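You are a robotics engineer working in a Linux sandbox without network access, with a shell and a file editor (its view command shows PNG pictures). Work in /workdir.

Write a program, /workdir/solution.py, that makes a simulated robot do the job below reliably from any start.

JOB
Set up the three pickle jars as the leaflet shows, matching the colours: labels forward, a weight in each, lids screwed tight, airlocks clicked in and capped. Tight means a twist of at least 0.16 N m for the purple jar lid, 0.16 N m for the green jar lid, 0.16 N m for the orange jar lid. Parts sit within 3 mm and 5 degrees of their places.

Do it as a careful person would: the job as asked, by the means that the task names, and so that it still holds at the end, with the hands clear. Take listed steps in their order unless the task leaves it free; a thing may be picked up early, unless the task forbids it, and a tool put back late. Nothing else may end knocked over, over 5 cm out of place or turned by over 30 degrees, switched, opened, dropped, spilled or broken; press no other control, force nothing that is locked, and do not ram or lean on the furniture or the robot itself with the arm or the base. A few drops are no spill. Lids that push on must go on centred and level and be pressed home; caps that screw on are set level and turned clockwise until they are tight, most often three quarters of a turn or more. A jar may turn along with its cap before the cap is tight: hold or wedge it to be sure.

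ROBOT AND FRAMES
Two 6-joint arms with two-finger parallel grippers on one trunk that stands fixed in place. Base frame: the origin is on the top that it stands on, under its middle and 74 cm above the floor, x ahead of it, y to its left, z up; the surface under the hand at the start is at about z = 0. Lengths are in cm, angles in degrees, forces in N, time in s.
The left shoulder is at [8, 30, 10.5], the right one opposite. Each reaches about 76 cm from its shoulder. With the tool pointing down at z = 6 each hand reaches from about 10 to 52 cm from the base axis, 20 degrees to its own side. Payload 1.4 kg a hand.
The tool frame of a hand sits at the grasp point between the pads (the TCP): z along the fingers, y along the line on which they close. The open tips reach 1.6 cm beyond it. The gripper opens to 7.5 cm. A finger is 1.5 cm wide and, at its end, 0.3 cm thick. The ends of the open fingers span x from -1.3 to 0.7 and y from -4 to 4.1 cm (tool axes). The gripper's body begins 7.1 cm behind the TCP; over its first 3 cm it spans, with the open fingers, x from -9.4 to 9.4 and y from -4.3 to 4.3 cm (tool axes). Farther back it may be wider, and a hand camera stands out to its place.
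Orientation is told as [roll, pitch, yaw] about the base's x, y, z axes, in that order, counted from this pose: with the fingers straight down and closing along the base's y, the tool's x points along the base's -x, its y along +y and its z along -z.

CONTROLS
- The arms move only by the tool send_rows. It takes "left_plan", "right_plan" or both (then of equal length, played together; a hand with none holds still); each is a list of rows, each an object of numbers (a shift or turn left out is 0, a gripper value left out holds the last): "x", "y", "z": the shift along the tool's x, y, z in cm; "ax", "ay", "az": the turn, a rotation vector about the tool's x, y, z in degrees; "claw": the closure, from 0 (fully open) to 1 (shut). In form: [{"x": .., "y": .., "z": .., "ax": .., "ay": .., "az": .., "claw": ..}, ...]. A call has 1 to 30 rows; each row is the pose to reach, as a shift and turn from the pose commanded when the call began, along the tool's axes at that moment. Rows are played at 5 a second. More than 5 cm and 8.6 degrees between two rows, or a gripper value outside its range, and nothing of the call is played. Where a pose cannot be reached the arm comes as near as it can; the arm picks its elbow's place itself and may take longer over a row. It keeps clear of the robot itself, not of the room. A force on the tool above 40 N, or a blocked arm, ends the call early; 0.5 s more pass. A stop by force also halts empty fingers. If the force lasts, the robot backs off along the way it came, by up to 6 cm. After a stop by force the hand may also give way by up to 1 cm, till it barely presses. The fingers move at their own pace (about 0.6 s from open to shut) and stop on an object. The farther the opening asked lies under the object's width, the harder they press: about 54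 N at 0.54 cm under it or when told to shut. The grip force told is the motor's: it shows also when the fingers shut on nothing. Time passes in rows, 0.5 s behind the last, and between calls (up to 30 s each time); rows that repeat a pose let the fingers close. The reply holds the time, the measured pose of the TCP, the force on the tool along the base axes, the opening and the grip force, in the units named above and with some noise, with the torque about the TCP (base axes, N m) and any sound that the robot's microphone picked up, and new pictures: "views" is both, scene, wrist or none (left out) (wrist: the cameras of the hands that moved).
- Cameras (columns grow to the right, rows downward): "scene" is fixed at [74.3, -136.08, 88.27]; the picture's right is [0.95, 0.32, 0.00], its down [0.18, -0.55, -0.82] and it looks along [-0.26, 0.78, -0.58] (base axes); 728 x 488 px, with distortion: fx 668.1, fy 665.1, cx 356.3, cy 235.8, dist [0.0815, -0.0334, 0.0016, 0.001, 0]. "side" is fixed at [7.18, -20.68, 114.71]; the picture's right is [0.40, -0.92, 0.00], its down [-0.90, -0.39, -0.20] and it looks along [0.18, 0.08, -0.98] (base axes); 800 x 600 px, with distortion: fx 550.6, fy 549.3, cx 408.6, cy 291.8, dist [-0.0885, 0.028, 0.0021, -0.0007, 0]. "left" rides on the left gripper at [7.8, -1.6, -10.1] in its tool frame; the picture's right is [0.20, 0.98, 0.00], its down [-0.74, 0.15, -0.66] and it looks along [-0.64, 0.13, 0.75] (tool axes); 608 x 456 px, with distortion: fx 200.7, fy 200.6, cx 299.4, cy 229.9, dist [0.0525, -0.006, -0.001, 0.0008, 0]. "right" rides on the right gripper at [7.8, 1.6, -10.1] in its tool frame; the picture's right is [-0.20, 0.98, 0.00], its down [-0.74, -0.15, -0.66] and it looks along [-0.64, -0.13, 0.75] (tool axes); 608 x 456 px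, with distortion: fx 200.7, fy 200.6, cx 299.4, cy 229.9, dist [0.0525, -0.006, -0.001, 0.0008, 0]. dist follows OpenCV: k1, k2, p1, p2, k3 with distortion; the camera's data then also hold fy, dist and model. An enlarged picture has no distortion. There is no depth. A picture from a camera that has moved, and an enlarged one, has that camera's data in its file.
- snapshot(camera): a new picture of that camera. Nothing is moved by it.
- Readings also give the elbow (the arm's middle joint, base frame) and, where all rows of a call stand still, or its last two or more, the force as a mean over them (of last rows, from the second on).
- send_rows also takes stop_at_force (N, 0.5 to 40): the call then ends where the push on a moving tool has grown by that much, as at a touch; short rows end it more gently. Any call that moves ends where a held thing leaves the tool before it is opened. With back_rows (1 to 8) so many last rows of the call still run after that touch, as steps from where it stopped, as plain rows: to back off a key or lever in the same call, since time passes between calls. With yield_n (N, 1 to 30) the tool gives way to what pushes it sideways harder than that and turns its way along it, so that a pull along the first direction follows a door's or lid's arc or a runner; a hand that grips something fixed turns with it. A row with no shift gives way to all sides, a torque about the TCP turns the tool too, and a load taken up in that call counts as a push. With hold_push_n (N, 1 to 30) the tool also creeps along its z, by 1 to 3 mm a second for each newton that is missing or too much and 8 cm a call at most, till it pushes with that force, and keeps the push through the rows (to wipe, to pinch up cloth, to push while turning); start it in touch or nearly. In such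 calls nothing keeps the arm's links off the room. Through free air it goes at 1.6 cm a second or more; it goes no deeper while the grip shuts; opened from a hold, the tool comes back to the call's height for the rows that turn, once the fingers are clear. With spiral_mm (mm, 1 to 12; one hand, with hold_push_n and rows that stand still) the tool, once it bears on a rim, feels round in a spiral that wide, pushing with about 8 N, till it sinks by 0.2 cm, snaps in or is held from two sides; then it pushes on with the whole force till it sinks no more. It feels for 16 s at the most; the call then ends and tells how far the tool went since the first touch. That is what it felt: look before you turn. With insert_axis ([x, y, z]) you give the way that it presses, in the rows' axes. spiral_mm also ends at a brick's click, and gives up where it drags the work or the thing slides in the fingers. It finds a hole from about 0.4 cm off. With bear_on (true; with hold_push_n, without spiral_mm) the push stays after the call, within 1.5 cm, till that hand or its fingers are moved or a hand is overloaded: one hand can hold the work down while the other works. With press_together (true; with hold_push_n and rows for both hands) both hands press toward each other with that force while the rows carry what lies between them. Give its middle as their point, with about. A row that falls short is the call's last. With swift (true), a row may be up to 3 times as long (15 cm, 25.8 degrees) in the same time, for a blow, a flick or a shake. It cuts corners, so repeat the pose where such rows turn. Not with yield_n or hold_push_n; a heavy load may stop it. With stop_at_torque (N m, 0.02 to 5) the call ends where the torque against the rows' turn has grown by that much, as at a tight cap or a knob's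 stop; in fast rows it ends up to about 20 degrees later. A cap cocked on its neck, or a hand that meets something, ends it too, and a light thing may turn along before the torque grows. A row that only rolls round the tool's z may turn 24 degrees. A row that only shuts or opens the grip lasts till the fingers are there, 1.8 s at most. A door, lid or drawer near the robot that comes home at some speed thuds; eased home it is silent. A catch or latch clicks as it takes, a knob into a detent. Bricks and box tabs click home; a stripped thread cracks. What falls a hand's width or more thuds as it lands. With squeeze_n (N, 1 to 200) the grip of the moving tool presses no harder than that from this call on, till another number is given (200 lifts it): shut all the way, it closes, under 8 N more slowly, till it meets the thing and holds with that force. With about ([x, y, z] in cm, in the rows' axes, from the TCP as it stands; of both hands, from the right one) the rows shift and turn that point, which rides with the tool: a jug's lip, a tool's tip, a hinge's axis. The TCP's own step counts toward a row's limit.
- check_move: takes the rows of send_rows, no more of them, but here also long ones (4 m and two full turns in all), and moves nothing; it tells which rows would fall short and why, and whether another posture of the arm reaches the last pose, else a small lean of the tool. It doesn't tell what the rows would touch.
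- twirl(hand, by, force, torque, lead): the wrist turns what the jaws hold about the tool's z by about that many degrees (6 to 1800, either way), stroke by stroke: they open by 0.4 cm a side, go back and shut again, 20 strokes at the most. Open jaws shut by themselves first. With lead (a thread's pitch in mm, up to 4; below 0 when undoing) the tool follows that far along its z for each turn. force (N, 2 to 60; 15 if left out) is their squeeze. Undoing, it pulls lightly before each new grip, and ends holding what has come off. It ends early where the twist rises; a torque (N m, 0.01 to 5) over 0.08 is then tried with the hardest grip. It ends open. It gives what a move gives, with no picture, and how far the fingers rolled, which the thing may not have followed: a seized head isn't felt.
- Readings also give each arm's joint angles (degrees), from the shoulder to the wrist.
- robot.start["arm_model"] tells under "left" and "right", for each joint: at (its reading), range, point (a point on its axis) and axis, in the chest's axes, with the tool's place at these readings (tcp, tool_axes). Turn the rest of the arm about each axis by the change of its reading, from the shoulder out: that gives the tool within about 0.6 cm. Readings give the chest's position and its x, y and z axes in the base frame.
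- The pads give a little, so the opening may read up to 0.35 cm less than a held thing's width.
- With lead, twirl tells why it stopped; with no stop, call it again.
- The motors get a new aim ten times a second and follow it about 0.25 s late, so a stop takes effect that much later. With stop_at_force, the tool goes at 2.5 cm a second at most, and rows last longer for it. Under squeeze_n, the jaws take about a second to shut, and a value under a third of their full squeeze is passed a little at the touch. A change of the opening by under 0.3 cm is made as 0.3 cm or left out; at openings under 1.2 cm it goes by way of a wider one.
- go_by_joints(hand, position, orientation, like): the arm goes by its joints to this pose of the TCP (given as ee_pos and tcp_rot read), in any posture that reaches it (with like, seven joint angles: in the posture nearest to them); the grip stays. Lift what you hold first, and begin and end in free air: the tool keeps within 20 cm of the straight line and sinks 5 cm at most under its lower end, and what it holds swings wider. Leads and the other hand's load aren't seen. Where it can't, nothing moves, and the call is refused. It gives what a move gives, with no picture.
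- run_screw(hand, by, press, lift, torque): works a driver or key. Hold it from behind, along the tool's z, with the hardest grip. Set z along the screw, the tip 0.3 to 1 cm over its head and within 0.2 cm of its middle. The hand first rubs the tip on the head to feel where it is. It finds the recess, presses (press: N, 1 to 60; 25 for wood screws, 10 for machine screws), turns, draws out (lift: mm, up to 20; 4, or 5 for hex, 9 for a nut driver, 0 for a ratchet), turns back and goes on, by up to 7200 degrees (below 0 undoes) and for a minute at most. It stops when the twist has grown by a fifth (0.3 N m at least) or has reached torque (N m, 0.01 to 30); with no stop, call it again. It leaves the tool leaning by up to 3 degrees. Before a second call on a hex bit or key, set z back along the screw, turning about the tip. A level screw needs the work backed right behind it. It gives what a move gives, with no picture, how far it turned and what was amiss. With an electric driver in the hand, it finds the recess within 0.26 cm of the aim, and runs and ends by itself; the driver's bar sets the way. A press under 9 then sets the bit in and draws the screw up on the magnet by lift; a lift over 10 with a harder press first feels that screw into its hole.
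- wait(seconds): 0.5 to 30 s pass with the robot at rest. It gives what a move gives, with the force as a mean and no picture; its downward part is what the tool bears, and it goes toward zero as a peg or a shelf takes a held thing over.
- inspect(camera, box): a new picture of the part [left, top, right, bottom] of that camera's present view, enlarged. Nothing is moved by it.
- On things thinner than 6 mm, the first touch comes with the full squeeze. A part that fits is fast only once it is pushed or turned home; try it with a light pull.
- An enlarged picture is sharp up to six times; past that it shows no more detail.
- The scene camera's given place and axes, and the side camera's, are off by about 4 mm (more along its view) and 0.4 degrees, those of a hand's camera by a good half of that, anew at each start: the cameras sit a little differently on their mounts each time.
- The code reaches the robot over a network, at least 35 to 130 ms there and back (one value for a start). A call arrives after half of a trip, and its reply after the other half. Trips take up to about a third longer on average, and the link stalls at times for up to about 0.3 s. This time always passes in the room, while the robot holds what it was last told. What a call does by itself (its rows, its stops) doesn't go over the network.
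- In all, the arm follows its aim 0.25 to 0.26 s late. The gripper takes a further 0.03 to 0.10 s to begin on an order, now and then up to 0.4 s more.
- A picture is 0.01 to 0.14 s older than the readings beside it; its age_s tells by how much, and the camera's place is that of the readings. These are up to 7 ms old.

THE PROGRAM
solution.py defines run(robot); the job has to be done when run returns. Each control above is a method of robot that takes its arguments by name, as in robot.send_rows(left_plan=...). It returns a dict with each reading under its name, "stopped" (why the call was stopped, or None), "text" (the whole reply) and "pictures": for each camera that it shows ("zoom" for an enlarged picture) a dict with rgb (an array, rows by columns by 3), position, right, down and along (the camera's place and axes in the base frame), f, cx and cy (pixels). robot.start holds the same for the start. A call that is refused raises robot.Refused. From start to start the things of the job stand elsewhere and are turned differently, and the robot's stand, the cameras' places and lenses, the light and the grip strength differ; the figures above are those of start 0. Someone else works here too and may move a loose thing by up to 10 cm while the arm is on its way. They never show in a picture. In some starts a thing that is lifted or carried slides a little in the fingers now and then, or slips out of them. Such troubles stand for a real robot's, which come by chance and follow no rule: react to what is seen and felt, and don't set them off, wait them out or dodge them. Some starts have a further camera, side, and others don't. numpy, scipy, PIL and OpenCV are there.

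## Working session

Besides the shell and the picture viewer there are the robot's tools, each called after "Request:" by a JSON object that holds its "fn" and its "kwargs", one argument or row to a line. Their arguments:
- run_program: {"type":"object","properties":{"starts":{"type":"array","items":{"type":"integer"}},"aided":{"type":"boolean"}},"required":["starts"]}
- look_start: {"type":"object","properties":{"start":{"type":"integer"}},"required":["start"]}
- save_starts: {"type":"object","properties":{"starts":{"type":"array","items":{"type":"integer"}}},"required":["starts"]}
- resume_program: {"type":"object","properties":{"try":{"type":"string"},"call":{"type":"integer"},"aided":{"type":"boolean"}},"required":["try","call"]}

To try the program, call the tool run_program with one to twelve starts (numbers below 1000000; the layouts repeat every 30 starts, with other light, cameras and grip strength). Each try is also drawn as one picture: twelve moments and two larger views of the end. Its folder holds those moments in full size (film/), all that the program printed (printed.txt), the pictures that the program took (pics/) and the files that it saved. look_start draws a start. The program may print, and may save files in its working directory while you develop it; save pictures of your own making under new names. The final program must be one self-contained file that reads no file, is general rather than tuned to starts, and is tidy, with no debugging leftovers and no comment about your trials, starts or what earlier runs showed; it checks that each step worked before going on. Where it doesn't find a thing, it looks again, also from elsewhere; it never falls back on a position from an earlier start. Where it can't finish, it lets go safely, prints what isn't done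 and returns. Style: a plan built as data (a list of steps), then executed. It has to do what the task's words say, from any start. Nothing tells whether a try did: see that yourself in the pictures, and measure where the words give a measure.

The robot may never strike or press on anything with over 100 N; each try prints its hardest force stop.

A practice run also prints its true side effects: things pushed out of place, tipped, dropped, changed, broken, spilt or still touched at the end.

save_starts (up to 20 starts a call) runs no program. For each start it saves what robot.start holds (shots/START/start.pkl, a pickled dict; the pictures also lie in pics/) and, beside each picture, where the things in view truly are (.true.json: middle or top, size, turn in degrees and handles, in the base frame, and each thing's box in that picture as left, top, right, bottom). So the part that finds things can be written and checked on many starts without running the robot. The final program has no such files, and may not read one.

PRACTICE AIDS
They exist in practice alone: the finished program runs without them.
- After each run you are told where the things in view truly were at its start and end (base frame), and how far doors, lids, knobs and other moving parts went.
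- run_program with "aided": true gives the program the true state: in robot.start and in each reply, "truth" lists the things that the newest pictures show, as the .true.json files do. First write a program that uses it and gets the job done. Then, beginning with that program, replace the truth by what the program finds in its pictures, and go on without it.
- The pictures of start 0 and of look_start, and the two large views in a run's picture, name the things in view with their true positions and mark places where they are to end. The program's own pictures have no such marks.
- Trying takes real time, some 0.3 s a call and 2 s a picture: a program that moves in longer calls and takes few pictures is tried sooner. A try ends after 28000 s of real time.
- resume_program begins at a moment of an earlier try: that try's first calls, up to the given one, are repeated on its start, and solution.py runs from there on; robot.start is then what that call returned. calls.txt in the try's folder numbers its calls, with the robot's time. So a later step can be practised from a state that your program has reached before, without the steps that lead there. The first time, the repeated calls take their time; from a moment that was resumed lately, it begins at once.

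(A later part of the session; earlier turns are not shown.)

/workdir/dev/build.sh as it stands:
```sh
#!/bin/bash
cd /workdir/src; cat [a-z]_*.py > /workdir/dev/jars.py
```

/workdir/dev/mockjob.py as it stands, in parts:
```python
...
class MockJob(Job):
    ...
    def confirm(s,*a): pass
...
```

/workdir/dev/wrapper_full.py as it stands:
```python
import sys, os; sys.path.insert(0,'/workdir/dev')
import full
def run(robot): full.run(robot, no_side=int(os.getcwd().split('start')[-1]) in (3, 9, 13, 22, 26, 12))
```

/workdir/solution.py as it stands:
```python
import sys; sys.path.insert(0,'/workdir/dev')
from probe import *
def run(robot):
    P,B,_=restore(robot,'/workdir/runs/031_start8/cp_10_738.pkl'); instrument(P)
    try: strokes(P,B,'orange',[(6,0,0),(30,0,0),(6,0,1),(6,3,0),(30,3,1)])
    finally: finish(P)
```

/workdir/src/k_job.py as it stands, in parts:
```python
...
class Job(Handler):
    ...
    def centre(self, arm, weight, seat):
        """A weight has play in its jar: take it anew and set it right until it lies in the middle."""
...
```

```bash
cd /workdir; cat src/j_handling.py src/k_job.py
```

```text
# ---------------------------------------------------------------- taking things up and bringing them somewhere

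SQUEEZE = {'jar': 50, 'weight': 40, 'lid': 40, 'airlock': 40, 'cap': 20, 'stand': 40}
TIPPING = {'jar': 0, 'weight': 48, 'lid': 15, 'cap': 15}  # a lean from which a part safely drops onto its foot


class Handler(Finder):
    def __init__(self, robot):
        super().__init__(robot)
        self.under_way = []  # things for which others are being cleared away

    def among(self, things):
        """For each arm, the solids that it has to keep clear of among these things."""
        return {arm: self.solids(arm, things) for arm in self.arms.values()}

    def rests(self, thing, others, tilt=None):
        """Poses, by spot and yaw, amid the things and so on the table, at the spots where a thing has room."""
        amid = cv2.convexHull(np.float32([other.middle[:2] for other in self.things] + [base[:2] for base in BASES.values()]))
        spots = np.array([spot for spot in grid(np.arange(8, 70, 4), np.arange(-72, 72, 4))
                          if cv2.pointPolygonTest(amid, tuple(spot), True) > 0])
        poses = resting(thing, spots, np.arange(0, 360, 30.0), tilt)
        room = room_round(thing, poses, ROBOT_SOLIDS + solids_of(others + self.homes))
        return poses[np.argsort(-room.max(1))[:max(12, (room.max(1) > 3.5).sum())]]

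    def next_move(self, thing, goals, extras, others):
        """The next move that brings a thing nearer to one of the goals among these other things, or None."""
        return cheapest_move(thing, goals, extras, self.rests(thing, others), self.among(others))

    def bring(self, thing, goals, extras):
        """Take a thing up so that it can go to one of the goals. Returns the move that has begun."""
        for _ in range(30):
            self.review(thing)
            if thing.kind == 'jar' and not thing.upset:
                self.read_label(thing)
            move = self.next_move(thing, goals, extras, self.besides(thing))
            if move is None:
                self.get_at(thing, goals, extras)
            elif self.pick(thing, move):
                if move.final:
                    return move
                self.put_down(move.arm, move.end[None])
        raise Trouble(f'the {thing} could not be taken up')

    def shift(self, thing, goals, extras=0.0):
        """Put a thing on the table at one of the goals."""
        move = self.bring(thing, goals, np.reshape(extras, (-1, 1)))
        self.put_down(move.arm, move.end[None])

    def approach(self, arm, thing, hover, opening):
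        """Go to a pose over a thing and measure it. Returns its pose, or None if it lies otherwise than planned."""
        self.engage(arm)
        arm.set_opening(opening)
        self.travel(arm, hover)
        return self.sight(arm, thing, 1.0)

    def sight(self, arm, thing, doubt):
        """The pose of a thing under the hand, or None if it lies otherwise than was thought."""
        before = thing.pose @ frame(thing.shape.middle * Z)
        seen = self.measure(arm, thing, doubt)
        if seen is None:
            arm.shunned.append(arm.tool)
            self.lose(thing)
        change = between(before, thing.pose @ frame(thing.shape.middle * Z))
        if norm(change[:3]) < 1.0 and norm(change[3:]) < 6:
            return None if thing.labels.argmax() else seen
        thing.labels = 0.5 * thing.labels
        return None

    def take(self, arm, thing, pose, grasp, squeeze):
        """Come down on a thing that lies at this pose, and shut the fingers on it."""
        arm.settle(moved(pose @ grasp, 0.5 * Z), 0.4)
        arm.settle(pose @ grasp, 0.15)
        arm.grip(thing, squeeze, width_for(thing, grasp))
        arm.held, arm.hold = thing, np.linalg.inv(arm.tool) @ pose
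        arm.hold[1, 3] -= place(arm.hold @ grasp @ frame(Z))[1]
        arm.first_hold = arm.hold

    def pick(self, thing, move):
        """Take a thing and lift it. False if that has to be planned anew."""
        arm, rise = move.arm, RISE[thing.kind] * Z
        thing.pose = move.start
        seen = self.approach(arm, thing, moved(move.tools[0], rise), opening_for(thing, move.grasp))
        if seen is None:
            return False
        arm.settle(moved(seen @ move.grasp, rise), 0.2)
        seen = self.sight(arm, thing, 0.5)
        if seen is None:
            return False
        arm.shunned.append(move.tools[0])
        self.take(arm, thing, seen, move.grasp, SQUEEZE[thing.kind])
        arm.shunned.pop()
        arm.withdraw(3 * Z)
        self.measure_held(arm)
        shift, turn = slide(arm.first_hold, arm.hold)
        if shift > 1.0 or turn > 12:
            self.touch_down(arm, seen)
        return arm.held is not None

    def easiest(self, arm, ends, extras=0.0):
        """Of these poses, the one to which the arm best brings its load as that sits in the fingers."""
        grasp = np.linalg.inv(arm.hold)
        tools, solids, opening = ends @ grasp, self.solids(arm), opening_for(arm.held, grasp)
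        costs = extras + hardship(arm, tools, opening, solids, 0.1) + 0.3 * hardship(arm, moved(tools, 3 * Z), opening, solids, 0.1)
        if not np.isfinite(costs.min()):
            raise Askew(f'the {arm.held} sits too askew in the fingers')
        return ends[costs.argmin()]

    def carry(self, arm, ends, height, extras=0.0):
        """Bring the load to a height over the easiest of these poses, which is returned."""
        end = self.easiest(arm, ends, extras)
        self.travel(arm, moved(end @ np.linalg.inv(arm.hold), height * Z))
        self.measure_held(arm)
        return self.easiest(arm, end[None])

    def lower(self, arm, pose, height, tolerance):
        """Bring the load to a height over a pose close by."""
        arm.settle(moved(pose @ np.linalg.inv(arm.hold), height * Z), tolerance)

    def let_go(self, arm):
        arm.check_load()
        thing = arm.held
        thing.pose, arm.held = arm.load, None
        arm.release(min(FULLY_OPEN, arm.opening + (0.75 if thing.kind == 'weight' else 1.65)))
        arm.withdraw(RISE[thing.kind] * Z)

    def put_down(self, arm, ends, extras=0.0):
        try:
            end = self.carry(arm, ends, 3, extras)
        except Askew:
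            arm.hold = arm.first_hold
            end = self.easiest(arm, ends, extras)
            self.travel(arm, moved(end @ np.linalg.inv(arm.hold), 4 * Z))
        self.touch_down(arm, end)

    def touch_down(self, arm, end):
        """Lower the load until it rests on the table at about this pose, and let it go."""
        thing = arm.held
        with contextlib.suppress(Trouble):
            self.lower(arm, end, 0.7, 0.25)
        arm.press(2)
        self.let_go(arm)
        tips = thing.kind in ROUND and 12 < lean(end) < 60
        thing.pose = frame(place(end) * [1, 1, 0]) if tips else end
        self.sight(arm, thing, 1.0)

    def set_aside(self, arm):
        """Put the load down at a free spot close by."""
        thing = arm.held
        rests = self.rests(thing, self.besides(thing)).reshape(-1, 4, 4)
        room = room_round(thing, rests, self.solids(arm))
        self.put_down(arm, rests, np.where(room < 0.5, np.inf, 3 * ramp(room, 3.5, 0) + 0.03 * norm(place(rests) - place(arm.tool))))

    def set_upright(self):
        """Turn the parts that have fallen over back onto their feet; those on their heads by way of their sides."""
        for thing in self.things * 2:
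            if thing.upset:
                tilt = 90 if lean(thing.pose) > 150 else TIPPING[thing.kind]
                rests = self.rests(thing, self.besides(thing), tilt).reshape(-1, 4, 4)
                self.shift(thing, rests, 0.03 * norm(place(rests) - thing.middle))

    def recover(self):
        """After trouble, get both hands empty and clear of things."""
        for arm in self.arms.values():
            arm.take(self.robot.wait(seconds=0.5))
            if arm.has_lost_load:
                self.forget(arm.held)
                arm.held = None
            if arm.gripping and not arm.held:
                arm.set_opening(arm.opening + 1.6)
            self.rise(arm)
            if arm.held:
                self.measure_held(arm)
                self.set_aside(arm)

    def get_at(self, thing, goals, extras):
        """Drag a thing that cannot be taken up where it lies, or clear away something that is in the way."""
        ends = np.array([thing.middle, place(goals[0])])
        near = sorted((other for other in self.besides(thing, *self.under_way) if other.loose),
                      key=lambda other: min(solid.distance(ends).min() for solid in other.solids()))
        for away in [[]] + [[other] for other in near[:5]] + [near[:count] for count in (2, 3, 5, len(near))]:
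            others = self.besides(thing, *away)
            action = away and self.next_move(thing, goals, extras, others) or cheapest_drag(thing, self.among(others))
            if action:
                return self.clear_for(thing, action, away) if away else self.drag(thing, action)
        raise Trouble(f'the {thing} is out of reach')

    def clear_for(self, thing, action, blockers):
        """Set aside the one of the blockers that is most in the way of an action."""
        arm, tools = action.arm, action.tools
        needed = np.concatenate([carried(tools, hand_balls(arm.hand, FULLY_OPEN)), arm_balls(arm.hand, backward(arm.hand, tools))], 1)
        needed = np.vstack([*needed, as_balls(thing.points())])
        blocker = min(blockers, key=lambda other: clearance(needed, other.solids(), 20))
        rests = self.rests(blocker, self.besides(blocker)).reshape(-1, 4, 4)
        gaps = np.array([clearance(needed, blocker.solids(rest), 6) for rest in rests])
        if blocker.kind == 'stand':
            gaps[rests[:, :3, 0] @ self.homes[0].pose[:3, 0] < 0.2] = 0
        self.under_way.append(thing)
        try:
            self.shift(blocker, rests, np.where(gaps < 2, np.inf, 6 - gaps + 0.03 * norm(place(rests) - blocker.middle)))
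        finally:
            self.under_way.pop()

    def drag(self, thing, drag):
        arm = drag.arm
        seen = self.approach(arm, thing, drag.tools[1], 0)
        if seen is None:
            return
        hook = moved(drag.hook, thing.middle * [1, 1, 0] + (place(seen) - place(thing.pose)))
        arm.settle(moved(hook, 0.6 * Z), 0.3)
        arm.press(2)
        arm.move(moved(arm.tool, drag.pull), 0.3, **arm.pushing(2))
        arm.withdraw(4 * Z)
        thing.pose = moved(thing.pose, drag.gain)
        self.sight(arm, thing, 1.5)


# ---------------------------------------------------------------- the job

# How each part is set on its seat: how high over it the hand stops, the push that follows, and how high it then rests.
SETTING = {'jar': (0.5, 3, 0), 'weight': (0.3, 1.5, 0), 'lid': (1.1, 3, 0.8), 'airlock': (0.25, 0, 0.15), 'cap': (0.15, 3, 0)}
TWIST = 0.3  # N m; well over the 0.16 that count as tight
THREAD = 700  # about how far a lid turns from resting on its thread to tight
ATTEMPTS = 10
BACKED_OFF = frame(-3.5 * Z)
# Where a part is aimed at, from its seat, in one try after another.
GROPING = np.vstack([np.zeros((2, 3)), 0.25 * spin(Z, [0, 180, 60, 240, 120, 300])[:, :3, 0]])


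class Job(Handler):
    def entries(self, thing, colour):
        """The poses from which a part goes into its seat."""
        return likenesses(thing, moved(self.seat(thing.kind, colour), (thing.shape.entry + 0.5) * Z))

    def order(self):
        """The pockets, beginning with the one that the others would stand in front of."""
        return sorted(COLOURS, key=lambda colour: -min(norm(place(self.seat('jar', colour)) - base) for base in BASES.values()))

    def in_its_turn(self, thing, colour):
        """The other things as they will stand when a part's turn comes."""
        turns = list(itertools.product(PARTS, self.order()))
        before = turns[:turns.index((thing.kind, colour))]
        return ([Thing(kind, pocket, self.seat(kind, pocket), pocket) for kind, pocket in before]
                + [other for other in self.besides(thing) if (other.kind, other.colour) not in before
                   and other.kind not in ('stand', *PARTS[:PARTS.index(thing.kind)])] + self.homes)

    def lay_out(self):
        """Fetch the parts that would be hard to reach once the jars stand in the rack."""
        for thing in sorted((thing for thing in self.things if thing.kind in PARTS and thing.loose),
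                            key=lambda thing: min(norm(thing.middle - base) for base in BASES.values())):
            colour = thing.colour or self.order()[-1]
            solids = self.among(self.in_its_turn(thing, colour))
            if taking_cost(thing, solids) < 5:
                continue
            rests = self.rests(thing, self.besides(thing))
            parking = {arm: grasp_costs(arm, thing, rests.reshape(-1, 4, 4), solids[arm]) for arm in solids}
            ending = {arm: grasp_costs(arm, thing, self.entries(thing, colour), solids[arm]) + blindness(thing) for arm in solids}
            self.shift(thing, rests.reshape(-1, 4, 4), onward_costs(thing, rests, parking, ending))

    def aim(self, arm, kind, colour):
        """A seat as the arm has to aim at it from here, and how surely: 2 by the lid under it, 1 by the rack, else 0."""
        rack = self.sight_rack(arm)
        seat = self.seat(kind, colour) if rack is None else rack @ frame([self.pockets[colour], 0, SHAPES[kind].seat])
        if kind in ('airlock', 'cap'):
            lid = self.measure(arm, self.fitted('lid', colour), 0.4)
            if lid is not None and lean(lid) < 3:
                off = place(lid) + (SHAPES[kind].seat - SHAPES['lid'].seat) * Z - place(seat)
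                if norm(off) < 0.8:
                    return moved(seat, off), 2
        return seat, int(rack is not None)

    def line_up(self, arm, colour, entry, offset):
        """Bring the load close over its seat, turned like the entry pose. Returns the pose that it is to sink to."""
        thing = arm.held
        turn = bearing(entry[:3, 0]) - bearing(self.seat(thing.kind, colour)[:3, 0])
        aims = []
        for tolerance in (0.15, 0.1):
            aims.insert(0, self.aim(arm, thing.kind, colour))
            seat = moved(swung(max(aims, key=lambda aim: aim[1])[0], turn), offset)
            self.lower(arm, seat, thing.shape.entry + 0.6, tolerance)
            self.measure_held(arm)
        if thing.labels.argmax():
            raise Trouble(f'the label of the {thing} is not in front')
        self.lower(arm, seat, thing.shape.entry + 0.3, 0.07)
        return seat

    def sink(self, arm, seat):
        """Lower the load into its seat. False if it has come down on the rim."""
        height, push, rest = SETTING[arm.held.kind]
        if arm.held.kind in ROUND:
            arm.squeeze(LIGHT)
        with contextlib.suppress(Trouble):
            self.lower(arm, seat, height, 0.07 if arm.held.kind == 'weight' else 0.2)
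            if push:
                arm.press(push)
        arm.check_load()
        return place(arm.load)[2] - place(seat)[2] < (rest + arm.held.shape.entry) / 2

    def put_in(self, kind, colour):
        """Set a part on its seat, unless it is there."""
        if self.fitted(kind, colour):
            return
        parts = [thing for thing in self.find(kind) if thing.loose and thing.colour in (None, colour)]
        thing = min(parts, key=lambda thing: taking_cost(thing, self.among(self.besides(thing))))
        arm = self.bring(thing, self.entries(thing, colour), blindness(thing)).arm
        entry = self.carry(arm, self.entries(thing, colour), 1.5)
        snaps = arm.snaps
        for offset in GROPING:
            seat = self.line_up(arm, colour, entry, offset)
            if self.sink(arm, seat):
                break
            arm.withdraw(1.5 * Z)
            self.measure_held(arm)
        else:
            raise Trouble(f'the {thing} does not go in')
        self.let_go(arm)
        rest = SETTING[kind][2] * Z
        thing.pose, thing.pocket, thing.clicked = moved(self.seat(kind, colour), rest), colour, arm.snaps > snaps
        if kind == 'weight':
            self.centre(arm, thing, seat)
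        self.confirm(arm, thing, moved(seat, rest - offset))

    def off_centre(self, arm, weight):
        """Where a weight is seen, and how far from the axis of its jar; that is zero unless both are made out."""
        jar, points = self.fitted('jar', weight.pocket), weight.points()
        view = self.view(arm, weight, points + 0.75 * np.sign(points - weight.middle))
        disc = fit_resting(view, weight, weight.pose, 0.5)
        view.screens.append(weight.points(disc.pose))
        glass = fit_resting(view, jar, jar.pose, 0.3)
        to_disc = place(disc.pose @ frame(0.45 * Z)) - place(view.pose)
        to_axis = place(glass.pose @ frame((weight.shape.seat - jar.shape.seat + 0.45) * Z)) - place(view.pose)
        return place(disc.pose), (to_disc * to_axis[2] / to_disc[2] - to_axis) * (min(disc.quality, glass.quality) > 0.45)

    def centre(self, arm, weight, seat):
        """A weight has play in its jar: take it anew and set it right until it lies in the middle."""
        grasp = np.linalg.inv(arm.hold)
        for _ in range(3):
            seen, off = self.off_centre(arm, weight)
            if not 0.13 < norm(off) < 0.9:
                return
            pose = moved(seat, (seen - place(seat)) * [1, 1, 0])
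            arm.settle(moved(pose @ grasp, 1.5 * Z), 0.1)
            self.take(arm, weight, pose, grasp, LIGHT)
            self.measure_held(arm)
            self.sink(arm, moved(pose, -off))
            self.let_go(arm)
            weight.pose = self.seat('weight', weight.pocket)

    def confirm(self, arm, thing, expected):
        """Check that a part that has been let go stands at its place."""
        seen = self.measure(arm, thing, 0.5)
        for turn in (0, 50, -50):
            if seen is None:
                self.face(arm, thing.middle, 8, bearing(thing.middle - BASES[arm.hand]) + turn)
                seen, expected = self.measure(arm, thing, 0.5), thing.pose
        if seen is None:
            self.lose(thing)
        off = place(seen) - place(expected)
        if norm(off[:2]) > 0.45 or abs(off[2]) > 0.6 or lean(seen) > 7:
            thing.pose, thing.pocket = seen, None
            raise Trouble(f'the {thing} does not sit right')

    def reach_over(self, thing, choices, extras, opening):
        """Go over a fitted part with the easiest of some tool poses. Returns the arm, that pose, and where the part is seen."""
        solids, both = self.among(self.besides(thing)), np.stack([choices, choices @ BACKED_OFF], 1)
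        costs = {arm: extras + hardship(arm, both, opening, solids[arm]) @ [1, 0.3] + 3 * (not arm.calibrated) for arm in solids}
        arm = min(costs, key=lambda arm: costs[arm].min())
        if not np.isfinite(costs[arm].min()):
            raise Trouble(f'the {thing} is out of reach')
        tool = choices[costs[arm].argmin()]
        self.engage(arm)
        arm.set_opening(opening)
        self.travel(arm, tool @ BACKED_OFF)
        seen = self.measure(arm, thing, 0.5)
        if seen is None:
            arm.shunned.append(tool)
            self.lose(thing)
        return arm, tool, seen

    def stroke(self, arm, lid, point):
        """The tool poses of the longest clockwise turn about a point on the lid."""
        azimuths = bearing(point - BASES[arm.hand]) + np.arange(60, -61, -5)
        strokes = []
        for tilt in (20, 25, 15, 30, 35, 40, 45):
            tools = frame(point) @ facing(azimuths, tilt) @ frame(-Z)
            easy = hardship(arm, tools, FULLY_OPEN, self.solids(arm, self.besides(lid))) < 3
            strokes += [tools[list(run)] for fine, run in itertools.groupby(range(len(tools)), easy.__getitem__) if fine]
        longest = max(strokes, key=lambda tools: min(len(tools), 19), default=())
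        if len(longest) < 5:
            raise Trouble(f'there is no room to turn the {lid}')
        return longest

    def screw_lid(self, colour):
        """Run the lid down with a light grip, then turn it firmly until it resists twice at the start of a stroke."""
        self.put_in('lid', colour)
        lid = self.fitted('lid', colour)
        azimuths, tilts = grid(AZIMUTHS, (20, 30, 40)).T
        grip = lid.shape.grip_z * Z
        arm, _, seen = self.reach_over(lid, frame(place(lid.pose) + grip) @ facing(azimuths, tilts) @ frame(-Z), tilts / 20, FULLY_OPEN)
        point, first, stops = place(seen) + grip, lid.turned, 0
        tools = self.stroke(arm, lid, point)
        self.travel(arm, within_limits(arm, tools[0] @ BACKED_OFF))
        while stops < 2:
            if lid.turned > first + 2 * THREAD:
                raise Trouble(f'the {lid} does not get tight')
            sunk = SETTING['lid'][2] * (min(lid.turned, THREAD) - min(first, THREAD)) / THREAD
            arm.settle(moved(tools[0], -sunk * Z), 0.15)
            arm.grip(lid, LIGHT)
            if stops or lid.turned > THREAD:
                arm.squeeze(30)
            start = arm.tool
            turns = turned(start, np.outer(-5 * np.arange(1, len(tools)), Z), point)
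            stopped = arm.follow(turns, stop_at_torque=TWIST, **arm.pushing(3))
            angle = norm(between(start, arm.tool)[3:])
            lid.turned += angle
            stops = stops + 1 if 'torque' in (stopped or '') and angle < 20 else 0
            arm.release(7.2)
            if stops < 2:
                arm.follow(np.array([*turns[:int(angle / 5)][::-1], start]))
        arm.withdraw(RISE['lid'] * Z)
        lid.pose = self.seat('lid', colour)
        self.confirm(arm, lid, self.aim(arm, 'lid', colour)[0])

    def click_airlock(self, colour):
        """Set the airlock into its grommet, take it anew from above and press it home."""
        self.put_in('airlock', colour)
        airlock = self.fitted('airlock', colour)
        if airlock.clicked:
            return
        azimuths, tilts = grid(AZIMUTHS, (10, 20, 30, 40)).T
        choices = frame(place(airlock.pose) + 5.6 * Z) @ facing(azimuths, tilts) @ frame(-Z)
        opening = airlock.shape.grip_width + PLAY['airlock']
        arm, tool, seen = self.reach_over(airlock, choices, np.abs(tilts - 15) / 15, opening)
        arm.settle(moved(tool, place(seen @ frame(5.6 * Z)) - place(airlock.pose) - 5.6 * Z), 0.1)
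        arm.grip(airlock, LIGHT)
        arm.squeeze(200)
        snaps = arm.snaps
        arm.bear_down(32)
        airlock.clicked = arm.snaps > snaps
        arm.release(opening)
        arm.withdraw(3 * Z)
        if not airlock.clicked:
            raise Trouble(f'the {airlock} has not clicked')
        airlock.pose = self.seat('airlock', colour)

    def put_stand_back(self):
        """Put the airlock stand back, if it has been set aside or pushed."""
        for stand, home in zip(self.find('stand'), self.homes):
            change = between(home.pose, stand.pose)
            if norm(change[:3]) > 3 or norm(change[3:]) > 18:
                self.shift(stand, home.pose[None])

    def check_stand(self):
        """Look at the airlock stand anew, and put it back if need be."""
        self.clear_hands()
        for stand in self.find('stand'):
            if all(self.measure(camera, stand) is None for camera in self.cameras):
                self.things.remove(stand)
        if self.homes and not any(self.seek_large('stand', eyes) for eyes in self.poses_to_search_from()):
            raise Trouble('the airlock stand is not in sight')
        self.put_stand_back()

    def empty_hands(self):
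        """Set down, straight below, whatever is still held."""
        for arm in self.arms.values():
            if arm.held:
                arm.move(moved(arm.tool, -place(arm.tool)[2] * Z), 0.5, stop_at_force=GENTLE)
                self.let_go(arm)

    def clear_hands(self):
        for arm in self.arms.values():
            self.park(arm)

    def plan(self):
        """The steps of the job, each as what it is to do and a call that does it."""
        per_jar = [('stand the {} jar in its pocket, label forward', functools.partial(self.put_in, 'jar')),
                   ('put a weight in the {} jar', functools.partial(self.put_in, 'weight')),
                   ('screw the {} lid on', self.screw_lid),
                   ('click the {} airlock in', self.click_airlock),
                   ('cap the {} airlock', functools.partial(self.put_in, 'cap'))]
        return [('bring the parts within reach', self.lay_out),
                ('put the airlock stand back', self.put_stand_back),
                *((text.format(colour), functools.partial(action, colour)) for text, action in per_jar for colour in self.order()),
                ('see that the airlock stand is at its place', self.check_stand),
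                ('take the hands away', self.clear_hands)]

    def attempt(self, action):
        """Do a step, anew after any trouble. Returns the last trouble if it stays undone."""
        trouble = None
        for _ in range(ATTEMPTS):
            try:
                if trouble:
                    self.recover()
                if self.arms['right'].calibrated and (trouble or self.missing()):
                    self.search()
                    self.set_upright()
                return action()
            except (Trouble, self.robot.Refused) as error:
                if isinstance(trouble, NotFound) and isinstance(error, NotFound):
                    return error
                trouble = error
        return trouble

    def execute(self, steps):
        """Do the steps in their order. True if all are done."""
        for index, (_, action) in enumerate(steps):
            trouble = self.attempt(action)
            if trouble:
                self.give_up()
                print(f'Stopped, because {trouble}. Not done:', *(text for text, _ in steps[index:]), sep='\n- ')
                return False
        return True

    def give_up(self):
        for action in (self.recover, self.put_stand_back, self.empty_hands, self.clear_hands):
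            with contextlib.suppress(Trouble, self.robot.Refused):
                action()


def run(robot):
    job = Job(robot)
    looking = [('find the rack', job.survey), ("read the rack's labels", job.read_rack)]
    if job.execute(looking) and job.execute(job.plan()):
        print('The three jars are set up.')
    else:
        print('The job is not finished.')
```

```bash
cd /workdir; cat dev/mockjob.py; cat dev/mock.py
```

```text
import sys,time; sys.path.insert(0,'/workdir/dev')
from harness import *
from jars import *
import mock, common, jars
BIG=pickle.load(open('/workdir/dev/big.pkl','rb'))
YAWS=pickle.load(open('/workdir/dev/yaws.pkl','rb'))
def true_things(i):
    th=[]
    for j in [i]+([i+30] if i<10 else []):
      for t in common.truth(j):
        if (YAWS.get((i,t['name']),t['yaw'])-t['yaw'])%180==90: t=dict(t,yaw=YAWS[i,t['name']])
        x=from_truth(t)
        if x.kind=='leaflet': continue
        if not any(o.kind==x.kind and o.colour==x.colour and norm(o.middle-x.middle)<1 for o in th): th.append(x)
    return th
class MockJob(Job):
    def say(s,*a): print(*a,file=s.out,flush=True)
    def measure(s,arm,thing,doubt=1.0): return thing.pose
    def measure_held(s,arm): return True
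    def sight_rack(s,arm): return s.calibration.rack()
    def review(s,*a): pass
    def search(s): pass
    def seek_large(s,*a): return True
    def read_label(s,jar): return 0
    def confirm(s,*a): pass
    def sink(s,arm,seat): super().sink(arm,seat); return True
    def pick(s,thing,move):
        s.say('   pick',thing,move.arm.hand,'cost %.1f'%move.cost,'final' if move.final else 'via',thing.middle,'->',place(move.end),'tilts',180-lean(move.tools)); s.picks+=1; s.worst=max(s.worst,move.cost)
        return super().pick(thing,move)
    def drag(s,thing,drag):
        s.say('   drag',thing,drag.arm.hand,'cost %.1f'%drag.cost,thing.middle,drag.gain); s.drags+=1
        return super().drag(thing,drag)
    def clear_for(s,thing,action,blockers):
        s.say('   clear for',thing,[str(b) for b in blockers]); s.clears+=1
        return super().clear_for(thing,action,blockers)
    def stroke(s,arm,lid,point):
        t=super().stroke(arm,lid,point); s.say('   stroke',arm.hand,len(t)*5,'tilt %.0f'%(180-lean(t[0]))); s.short=min(s.short,len(t)*5); return t
    def attempt(s,action):
        def act():
            try: return action()
            except Trouble as e: s.say('   !!',e); s.troubles.append(str(e)); raise
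        s.say(getattr(action,'func',action).__name__,getattr(action,'args',''),'calls',s.robot.calls,'cpu %.0f'%(time.process_time()-s.t0))
        return super().attempt(act)
def grip(arm,thing,squeeze,width=None): arm.set_opening(width or thing.shape.grip_width)
def bear(arm,most): arm.snaps+=1
ofollow=Arm.follow
def follow(arm,tools,**o):
    if 'stop_at_torque' in o:
        arm.k=getattr(arm,'k',0)+1
        if arm.k%4 in(3,0): return 'torque'
    return ofollow(arm,tools,**o)
Arm.grip=grip; Arm.bear_down=bear; Arm.follow=follow
def setup(i,out=sys.stdout):
    R=mock.Mock(i); B=MockJob(R); B.picks=B.drags=B.clears=B.worst=0; B.short=999; B.out=out; B.troubles=[]; B.t0=time.process_time()
    B.things=true_things(i); d=BIG[i]; cam='scene' if i in(24,) else 'side'
    rack=d[cam].pose; leaf=max((d.get((c,'leaflet')) for c in('side','scene') if d.get((c,'leaflet'))),key=lambda f:f.quality).pose
    if (place(leaf)-place(rack))@rack[:3,1]<0: rack=rack@spin(Z,180)
    B.calibration.state[-3:]=*place(rack)[:2],bearing(rack[:3,0]); B.things+=[Thing('rack',None,B.calibration.rack()),Thing('leaflet',None,leaf)]
    if not B.find('stand') and d.get((cam,'stand')): B.things.append(Thing('stand',None,d[cam,'stand'].pose))
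    B.pockets=dict(zip(COLOURS,POCKETS)); B.homes=[Thing('stand',None,t.pose) for t in B.find('stand')]; B.fence_in(); return R,B
def one(i):
    with open(f'/tmp/mock{i}.txt','w') as out:
        try:
            R,B=setup(i,out); miss=B.missing()
            for kind,colour in miss: B.things.append(Thing(kind,colour,resting(Thing(kind,colour,np.eye(4)),np.array([[20.+7*len(B.missing()),-45]]),[0])[0,0]))
            B.engage(B.arms['right'])
            with contextlib.redirect_stdout(out): ok=B.execute(B.plan())
            r=f'{i} {"ok" if ok else "FAIL"} missing {len(miss)} calls {R.calls} rows {R.rows} cpu {time.process_time()-B.t0:.0f} picks {B.picks} drags {B.drags} clears {B.clears} worst {B.worst:.1f} stroke {B.short} left {B.arms["left"].calibrated} {B.troubles[:3]}'
        except Exception as e:
            import traceback; traceback.print_exc(file=out); r=f'{i} EXC {e!r}'
    print(r,flush=True)
if __name__=='__main__':
    from multiprocessing import Pool
    ids=[int(a) for a in sys.argv[1:]] or range(30)
    with Pool(2) as p: list(p.imap_unordered(one,ids))
import numpy as np, copy, jars as J, common
from scipy.spatial.transform import Rotation
class Mock:
    class Refused(Exception): pass
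    def __init__(s,i):
        s.start=common.load(i); s.T={h:J.read_pose(s.start,h) for h in J.BASES}; s.w={h:7.5 for h in J.BASES}; s.rows=0; s.calls=0
        s.mount={h:np.linalg.inv(s.T[h])@J.camera_pose(s.start['pictures'][h]) for h in J.BASES}
    def reply(s):
        r={'stopped':None,'text':'','t':s.rows/5+s.calls/2}
        for h,T in s.T.items():
            r[h+'_ee_pos']=T[:3,3].round(2).tolist(); r[h+'_tcp_rot']=Rotation.from_matrix((T@J.FINGERS_DOWN)[:3,:3]).as_euler('xyz',degrees=True).round(1).tolist()
            r[h+'_grip_width']=s.w[h]; r[h+'_contact_force']=[0,0,0]; r[h+'_finger_force']=0
        return r
    def send_rows(s,**kw):
        s.calls+=1
        for h in J.BASES:
            rows=kw.get(h+'_plan')
            if rows:
                assert len(rows)<=30
                v=np.array([[0]*6]+[[r.get(k,0) for k in ('x','y','z','ax','ay','az')] for r in rows]); Ts=s.T[h]@J.frame(v[:,:3],v[:,3:])
                d=J.between(Ts[:-1],Ts[1:]); assert J.norm(d[:,:3]).max()<=5 and J.norm(d[:,3:]).max()<=8.6,d
                s.T[h]=Ts[-1]; s.rows+=len(rows)
                if 'claw' in rows[-1]: s.w[h]=7.5*(1-rows[-1]['claw'])
        return s.reply()
    def pic(s,cam):
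        p=dict(s.start['pictures'][cam])
        if cam in s.T:
            C=s.T[cam]@s.mount[cam]; p.update(position=C[:3,3],right=C[:3,0],down=C[:3,1],along=C[:3,2])
        return p
    def snapshot(s,camera): return dict(s.reply(),pictures={camera:s.pic(camera)})
    def inspect(s,camera,box): return dict(s.reply(),pictures={'zoom':s.pic(camera)})
    def wait(s,seconds): return s.reply()
```

```bash
cd /workdir; python - <<'E'
p='dev/mockjob.py'; s=open(p).read()
s=s.replace("    def confirm(s,*a): pass\n","    def confirm(s,*a): pass\n    def centre(s,*a): pass\n")
s=s.replace("Arm.grip=grip;","Arm.squeeze=lambda arm,force: None\nArm.grip=grip;")
open(p,'w').write(s)
E
dev/build.sh; cp dev/wrapper_full.py solution.py; cd dev; OMP_NUM_THREADS=1 timeout 500 python mockjob.py 5 8 13 26
```

```text
8 ok missing 0 calls 329 rows 2434 cpu 20 picks 19 drags 0 clears 0 worst 13.7 stroke 125 left True []
5 ok missing 0 calls 344 rows 2483 cpu 28 picks 20 drags 2 clears 0 worst 13.4 stroke 125 left False []
26 ok missing 0 calls 305 rows 2222 cpu 14 picks 17 drags 0 clears 0 worst 9.1 stroke 125 left True []
13 ok missing 0 calls 339 rows 2456 cpu 26 picks 20 drags 1 clears 0 worst 9.6 stroke 125 left False []
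```

Request:
{"fn": "run_program", "kwargs": {
  "starts": [5,8,11,12,19,24],
  "aided": true
}}

```text
start 5: the program ran to its end; ended at 1645 s after 1088 calls; force stops 0; side effects: none; picture: runs/035_start5/film.png
truly, at the start (base frame, cm): jar of cabbage middle [18.7, -10.3, 4.7], turned 133.0 degrees; pickle weight middle [26.4, -34.1, 1.2], turned 48.0 degrees; airlock cap middle [45.7, -38.9, 0.8], turned -14.0 degrees; jar of beans middle [32.8, 6.1, 4.7], turned 149.0 degrees; pickle weight middle [36.9, -37.5, 1.2], turned -156.0 degrees; airlock cap middle [75.3, -30.9, 0.8], turned -124.0 degrees; jar of carrots middle [37.4, -27.6, 4.7], turned -135.0 degrees; pickle weight middle [60.9, -52.8, 1.2], turned -50.0 degrees; airlock cap middle [54.7, -42.3, 0.8], turned -3.0 degrees; purple jar lid middle [24.5, 16.5, 1.2], turned -142.0 degrees; purple airlock middle [71.2, -21.8, 1.5], turned -130.0 degrees; green jar lid middle [17.6, -23.5, 1.2], turned -106.0 degrees; green airlock middle [59.8, -13.3, 1.5], turned 129.0 degrees; orange jar lid middle [17.5, 22.8, 1.2], turned 179.0 degrees; orange airlock middle [48.5, -15.5, 1.5], turned 137.0 degrees; leaflet middle [61.0, 9.1, 13.3], turned -53.0 degrees
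truly, at the end (base frame, cm): jar of cabbage middle [36.8, -12.8, 5.5], turned -45.0 degrees; pickle weight middle [43.9, -19.7, 8.4], turned 43.0 degrees; airlock cap middle [51.0, -26.8, 16.5], turned 2.0 degrees; jar of beans middle [43.8, -19.8, 5.5], turned -46.0 degrees; pickle weight middle [50.9, -26.9, 8.4], turned -141.0 degrees; airlock cap middle [43.8, -19.8, 16.5], turned -124.0 degrees; jar of carrots middle [50.9, -26.9, 5.5], turned -45.0 degrees; pickle weight middle [36.9, -12.9, 8.4], turned 8.0 degrees; airlock cap middle [36.7, -12.8, 16.5], turned 43.0 degrees; purple jar lid middle [36.8, -12.8, 10.0], turned 164.0 degrees; purple airlock middle [36.8, -12.8, 13.7], turned -85.0 degrees; green jar lid middle [43.8, -19.8, 10.0], turned 19.0 degrees; green airlock middle [43.8, -19.8, 13.7], turned 11.0 degrees; orange jar lid middle [50.9, -26.9, 10.0], turned 115.0 degrees; orange airlock middle [50.9, -26.9, 13.7], turned -158.0 degrees
The three jars are set up.
calls | 1088 | t | 1644.4 | cpu 336 | MB | 491 | 223: the green airlock is no longer where it was | 930: the purple airlock does not sit right

start 8: the program ran to its end; ended at 1671 s after 1174 calls; force stops 0; side effects: none; picture: runs/035_start8/film.png
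truly, at the start (base frame, cm): jar of cabbage middle [56.9, 22.2, 4.7], turned 83.0 degrees; pickle weight middle [27.1, -51.6, 1.2], turned -3.0 degrees; airlock cap middle [44.0, -33.2, 0.8], turned 145.0 degrees; jar of beans middle [42.3, -15.8, 4.7], turned -152.0 degrees; pickle weight middle [18.7, -50.6, 1.2], turned 44.0 degrees; airlock cap middle [14.4, -28.5, 0.8], turned -170.0 degrees; jar of carrots middle [19.2, -10.5, 4.7], turned 98.0 degrees; pickle weight middle [22.3, -41.6, 1.2], turned -126.0 degrees; airlock cap middle [26.4, -62.7, 0.8], turned -124.0 degrees; purple jar lid middle [20.4, 21.5, 1.2], turned -166.0 degrees; purple airlock middle [16.2, -42.8, 1.5], turned 27.0 degrees; green jar lid middle [53.3, 9.7, 1.2], turned -84.0 degrees; green airlock middle [21.4, -29.6, 1.5], turned 76.0 degrees; orange jar lid middle [20.4, 4.5, 1.2], turned -136.0 degrees; orange airlock middle [28.4, -32.2, 1.5], turned 162.0 degrees; airlock stand middle [37.5, -45.5, 0.9], turned -90.0 degrees
truly, at the end (base frame, cm): jar of cabbage middle [31.9, -5.0, 5.5], turned -90.0 degrees; pickle weight middle [32.0, -15.0, 8.4], turned 76.0 degrees; airlock cap middle [32.0, -14.9, 16.5], turned 175.0 degrees; jar of beans middle [32.0, -15.0, 5.5], turned -89.0 degrees; airlock cap middle [32.0, -25.0, 16.5], turned -131.0 degrees; jar of carrots middle [32.0, -25.0, 5.5], turned -91.0 degrees; pickle weight middle [31.9, -25.1, 8.4], turned -126.0 degrees; airlock cap middle [31.9, -5.0, 16.5], turned -15.0 degrees; purple jar lid middle [31.9, -5.0, 10.0], turned -116.0 degrees; purple airlock middle [31.9, -5.0, 13.7], turned -114.0 degrees; green jar lid middle [32.0, -15.0, 10.0], turned -125.0 degrees; green airlock middle [32.0, -15.0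, 13.7], turned 174.0 degrees; orange jar lid middle [32.0, -25.0, 10.0], turned 163.0 degrees; orange airlock middle [32.0, -25.0, 13.7], turned -106.0 degrees; airlock stand middle [37.5, -45.5, 0.9], turned -90.0 degrees; leaflet middle [62.7, -26.8, 13.3], turned -76.0 degrees
The three jars are set up.
calls | 1174 | t | 1670.4 | cpu 228 | MB | 479 | 622: the purple lid does not go in

start 11: the program ran to its end; ended at 2045 s after 1328 calls; force stops 0; side effects: none; picture: runs/035_start11/film.png
truly, at the start (base frame, cm): jar of cabbage middle [55.1, 6.1, 4.7], turned -69.0 degrees; pickle weight middle [1.2, 9.9, 1.2], turned 118.0 degrees; airlock cap middle [42.5, -16.1, 0.8], turned -87.0 degrees; jar of beans middle [35.9, 17.0, 4.7], turned 142.0 degrees; pickle weight middle [16.8, -14.8, 1.2], turned 14.0 degrees; airlock cap middle [34.2, 8.7, 0.8], turned 44.0 degrees; jar of carrots middle [55.1, 19.1, 4.7], turned 82.0 degrees; pickle weight middle [5.0, -13.9, 1.2], turned -179.0 degrees; airlock cap middle [15.1, 26.5, 0.8], turned -118.0 degrees; purple jar lid middle [51.6, -14.8, 1.2], turned 153.0 degrees; purple airlock middle [16.6, 11.1, 1.5], turned 127.0 degrees; green jar lid middle [70.5, -5.4, 1.2], turned 63.0 degrees; green airlock middle [29.6, -16.7, 1.5], turned 116.0 degrees; orange jar lid middle [72.6, 6.9, 1.2], turned -36.0 degrees; orange airlock middle [25.5, 16.8, 1.5], turned 62.0 degrees; leaflet middle [53.3, -37.3, 13.3], turned 174.0 degrees
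truly, at the end (base frame, cm): jar of cabbage middle [55.0, -2.1, 5.5], turned -180.0 degrees; pickle weight middle [34.9, -2.0, 8.4], turned -132.0 degrees; airlock cap middle [45.0, -1.9, 16.5], turned -78.0 degrees; jar of beans middle [45.0, -2.0, 5.5], turned 178.0 degrees; pickle weight middle [55.1, -2.1, 8.4], turned 53.0 degrees; airlock cap middle [55.0, -2.1, 16.5], turned 53.0 degrees; jar of carrots middle [35.0, -2.1, 5.5], turned -180.0 degrees; pickle weight middle [45.0, -1.9, 8.4], turned 39.0 degrees; airlock cap middle [35.1, -2.0, 16.5], turned 163.0 degrees; purple jar lid middle [55.0, -2.1, 10.0], turned 162.0 degrees; purple airlock middle [55.0, -2.1, 13.7], turned -138.0 degrees; green jar lid middle [45.0, -2.0, 10.0], turned 90.0 degrees; green airlock middle [45.0, -2.0, 13.7], turned 109.0 degrees; orange jar lid middle [35.0, -2.1, 10.0], turned -177.0 degrees; orange airlock middle [35.0, -2.1, 13.7], turned 127.0 degrees; leaflet middle [53.3, -37.3, 13.3], turned 174.0 degrees
The three jars are set up.
calls | 1328 | t | 2045.1 | cpu 294 | MB | 493 | 412: the orange jar has slipped out of the fingers | 1082: the green airlock has slipped out of the fingers

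start 12: the program ran to its end; ended at 1547 s after 1061 calls; force stops 0; side effects: none; picture: runs/035_start12/film.png
truly, at the start (base frame, cm): jar of cabbage middle [8.5, -9.3, 4.7], turned 74.0 degrees; pickle weight middle [39.2, -60.6, 1.2], turned -136.0 degrees; airlock cap middle [77.3, -45.2, 0.8], turned 157.0 degrees; jar of beans middle [24.6, -25.9, 4.7], turned -164.0 degrees; pickle weight middle [51.9, -16.4, 1.2], turned -55.0 degrees; airlock cap middle [51.7, -60.0, 0.8], turned 105.0 degrees; jar of carrots middle [44.0, -8.6, 4.7], turned 174.0 degrees; pickle weight middle [65.5, -28.6, 1.2], turned 16.0 degrees; airlock cap middle [38.3, -43.1, 0.8], turned -167.0 degrees; purple jar lid middle [37.2, 12.7, 1.2], turned 90.0 degrees; purple airlock middle [59.0, -20.6, 1.5], turned 26.0 degrees; green jar lid middle [27.1, 1.2, 1.2], turned -76.0 degrees; green airlock middle [27.5, -38.2, 1.5], turned 82.0 degrees; orange jar lid middle [14.8, 15.3, 1.2], turned -26.0 degrees; orange airlock middle [54.3, -39.6, 1.5], turned -144.0 degrees; airlock stand middle [62.2, -37.5, 0.9], turned -45.0 degrees
truly, at the end (base frame, cm): jar of cabbage middle [29.7, -12.8, 5.5], turned -45.0 degrees; pickle weight middle [44.0, -26.9, 8.4], turned -91.0 degrees; airlock cap middle [36.7, -19.8, 16.5], turned 163.0 degrees; jar of beans middle [36.7, -19.8, 5.5], turned -45.0 degrees; pickle weight middle [36.6, -19.8, 8.4], turned -29.0 degrees; airlock cap middle [29.7, -12.8, 16.5], turned 171.0 degrees; jar of carrots middle [43.8, -26.8, 5.5], turned -46.0 degrees; pickle weight middle [29.6, -12.9, 8.4], turned 49.0 degrees; airlock cap middle [43.9, -26.8, 16.5], turned -141.0 degrees; purple jar lid middle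 [29.7, -12.8, 10.0], turned 75.0 degrees; purple airlock middle [29.7, -12.8, 13.7], turned -176.0 degrees; green jar lid middle [36.7, -19.8, 10.0], turned -120.0 degrees; green airlock middle [36.7, -19.8, 13.7], turned -121.0 degrees; orange jar lid middle [43.8, -26.8, 10.0], turned -115.0 degrees; orange airlock middle [43.8, -26.8, 13.7], turned -115.0 degrees; airlock stand middle [62.2, -37.5, 0.9], turned -45.0 degrees
The three jars are set up.
calls | 1061 | t | 1547.0 | cpu 244 | MB | 478

start 19: the program ran to its end; ended at 1584 s after 1025 calls; force stops 0; side effects: none; picture: runs/035_start19/film.png
truly, at the start (base frame, cm): jar of cabbage middle [27.6, 12.2, 4.7], turned -156.0 degrees; pickle weight middle [34.0, -46.0, 1.2], turned -119.0 degrees; airlock cap middle [28.2, -22.5, 0.8], turned -136.0 degrees; jar of beans middle [41.3, 4.0, 4.7], turned 171.0 degrees; pickle weight middle [49.9, -37.9, 1.2], turned 172.0 degrees; airlock cap middle [40.1, -51.1, 0.8], turned 60.0 degrees; jar of carrots middle [24.3, -14.6, 4.7], turned -74.0 degrees; pickle weight middle [55.7, -44.9, 1.2], turned -132.0 degrees; airlock cap middle [50.0, -49.0, 0.8], turned -172.0 degrees; purple jar lid middle [16.9, 6.1, 1.2], turned -60.0 degrees; purple airlock middle [38.4, -24.6, 1.5], turned 115.0 degrees; green jar lid middle [14.7, -9.4, 1.2], turned 115.0 degrees; green airlock middle [39.5, -4.6, 1.5], turned -49.0 degrees; orange jar lid middle [6.7, 14.3, 1.2], turned 114.0 degrees; orange airlock middle [40.8, -15.9, 4.2], turned -24.0 degrees; leaflet middle [49.9, 22.9, 13.3], turned -44.0 degrees
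truly, at the end (base frame, cm): jar of cabbage middle [26.1, -2.1, 5.5], turned -46.0 degrees; airlock cap middle [26.2, -2.1, 16.5], turned -96.0 degrees; jar of beans middle [33.2, -9.2, 5.5], turned -46.0 degrees; airlock cap middle [33.2, -9.2, 16.5], turned 135.0 degrees; jar of carrots middle [40.3, -16.3, 5.5], turned -45.0 degrees; pickle weight middle [40.4, -16.2, 8.4], turned -98.0 degrees; airlock cap middle [40.3, -16.3, 16.5], turned -118.0 degrees; purple jar lid middle [26.1, -2.1, 10.0], turned -107.0 degrees; purple airlock middle [26.1, -2.1, 13.7], turned -174.0 degrees; green jar lid middle [33.2, -9.2, 10.0], turned 98.0 degrees; green airlock middle [33.2, -9.2, 13.7], turned -98.0 degrees; orange jar lid middle [40.3, -16.3, 10.0], turned 28.0 degrees; orange airlock middle [40.3, -16.3, 13.7], turned -69.0 degrees; leaflet middle [49.9, 22.9, 13.3], turned -44.0 degrees; airlock stand middle [58.7, -26.9, 0.9], turned -45.0 degrees
The three jars are set up.
calls | 1025 | t | 1583.8 | cpu 269 | MB | 482 | 99: the right hand is held back | 286: the green jar is no longer where it was | 489: the right arm did not get there: a pose is out of reach | 494: the right arm did not get there: a pose is out of reach | 851: the right hand is held back

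start 24: the program ran to its end; ended at 1474 s after 1032 calls; force stops 0; side effects: none; picture: runs/035_start24/film.png
truly, at the start (base frame, cm): jar of cabbage middle [28.5, -30.8, 4.7], turned 18.0 degrees; pickle weight middle [57.2, -37.1, 1.2], turned -65.0 degrees; airlock cap middle [49.2, 0.0, 0.8], turned 111.0 degrees; jar of beans middle [29.5, 6.9, 4.7], turned -160.0 degrees; pickle weight middle [39.3, -30.2, 1.2], turned 138.0 degrees; airlock cap middle [38.2, -37.9, 0.8], turned -154.0 degrees; jar of carrots middle [32.1, -21.0, 4.7], turned -150.0 degrees; pickle weight middle [47.8, -38.8, 1.2], turned 46.0 degrees; airlock cap middle [72.0, -51.8, 0.8], turned 31.0 degrees; purple jar lid middle [41.8, 3.9, 1.2], turned 32.0 degrees; purple airlock middle [48.2, -50.7, 1.5], turned 170.0 degrees; green jar lid middle [11.6, -1.2, 1.2], turned 124.0 degrees; green airlock middle [64.7, -17.4, 1.5], turned 163.0 degrees; orange jar lid middle [44.1, 19.4, 1.2], turned 158.0 degrees; orange airlock middle [57.3, -22.1, 1.5], turned 156.0 degrees; airlock stand middle [69.3, -37.5, 0.9], turned -45.0 degrees
truly, at the end (base frame, cm): jar of cabbage middle [36.7, -12.7, 5.5], turned -44.0 degrees; pickle weight middle [36.6, -12.7, 8.4], turned -31.0 degrees; airlock cap middle [36.7, -12.7, 16.5], turned 106.0 degrees; jar of beans middle [43.8, -19.8, 5.5], turned -45.0 degrees; pickle weight middle [50.7, -26.8, 8.4], turned 143.0 degrees; airlock cap middle [50.9, -26.9, 16.5], turned -129.0 degrees; jar of carrots middle [50.9, -26.9, 5.5], turned -44.0 degrees; pickle weight middle [43.9, -19.9, 8.4], turned 70.0 degrees; airlock cap middle [43.8, -19.7, 16.5], turned 71.0 degrees; purple jar lid middle [36.7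, -12.7, 10.0], turned 16.0 degrees; purple airlock middle [36.7, -12.7, 13.7], turned 145.0 degrees; green jar lid middle [43.8, -19.8, 10.0], turned 59.0 degrees; green airlock middle [43.8, -19.8, 13.7], turned -104.0 degrees; orange jar lid middle [50.9, -26.9, 10.0], turned 99.0 degrees; orange airlock middle [50.9, -26.9, 13.7], turned -150.0 degrees
The three jars are set up.
calls | 1032 | t | 1474.3 | cpu 186 | MB | 486
```

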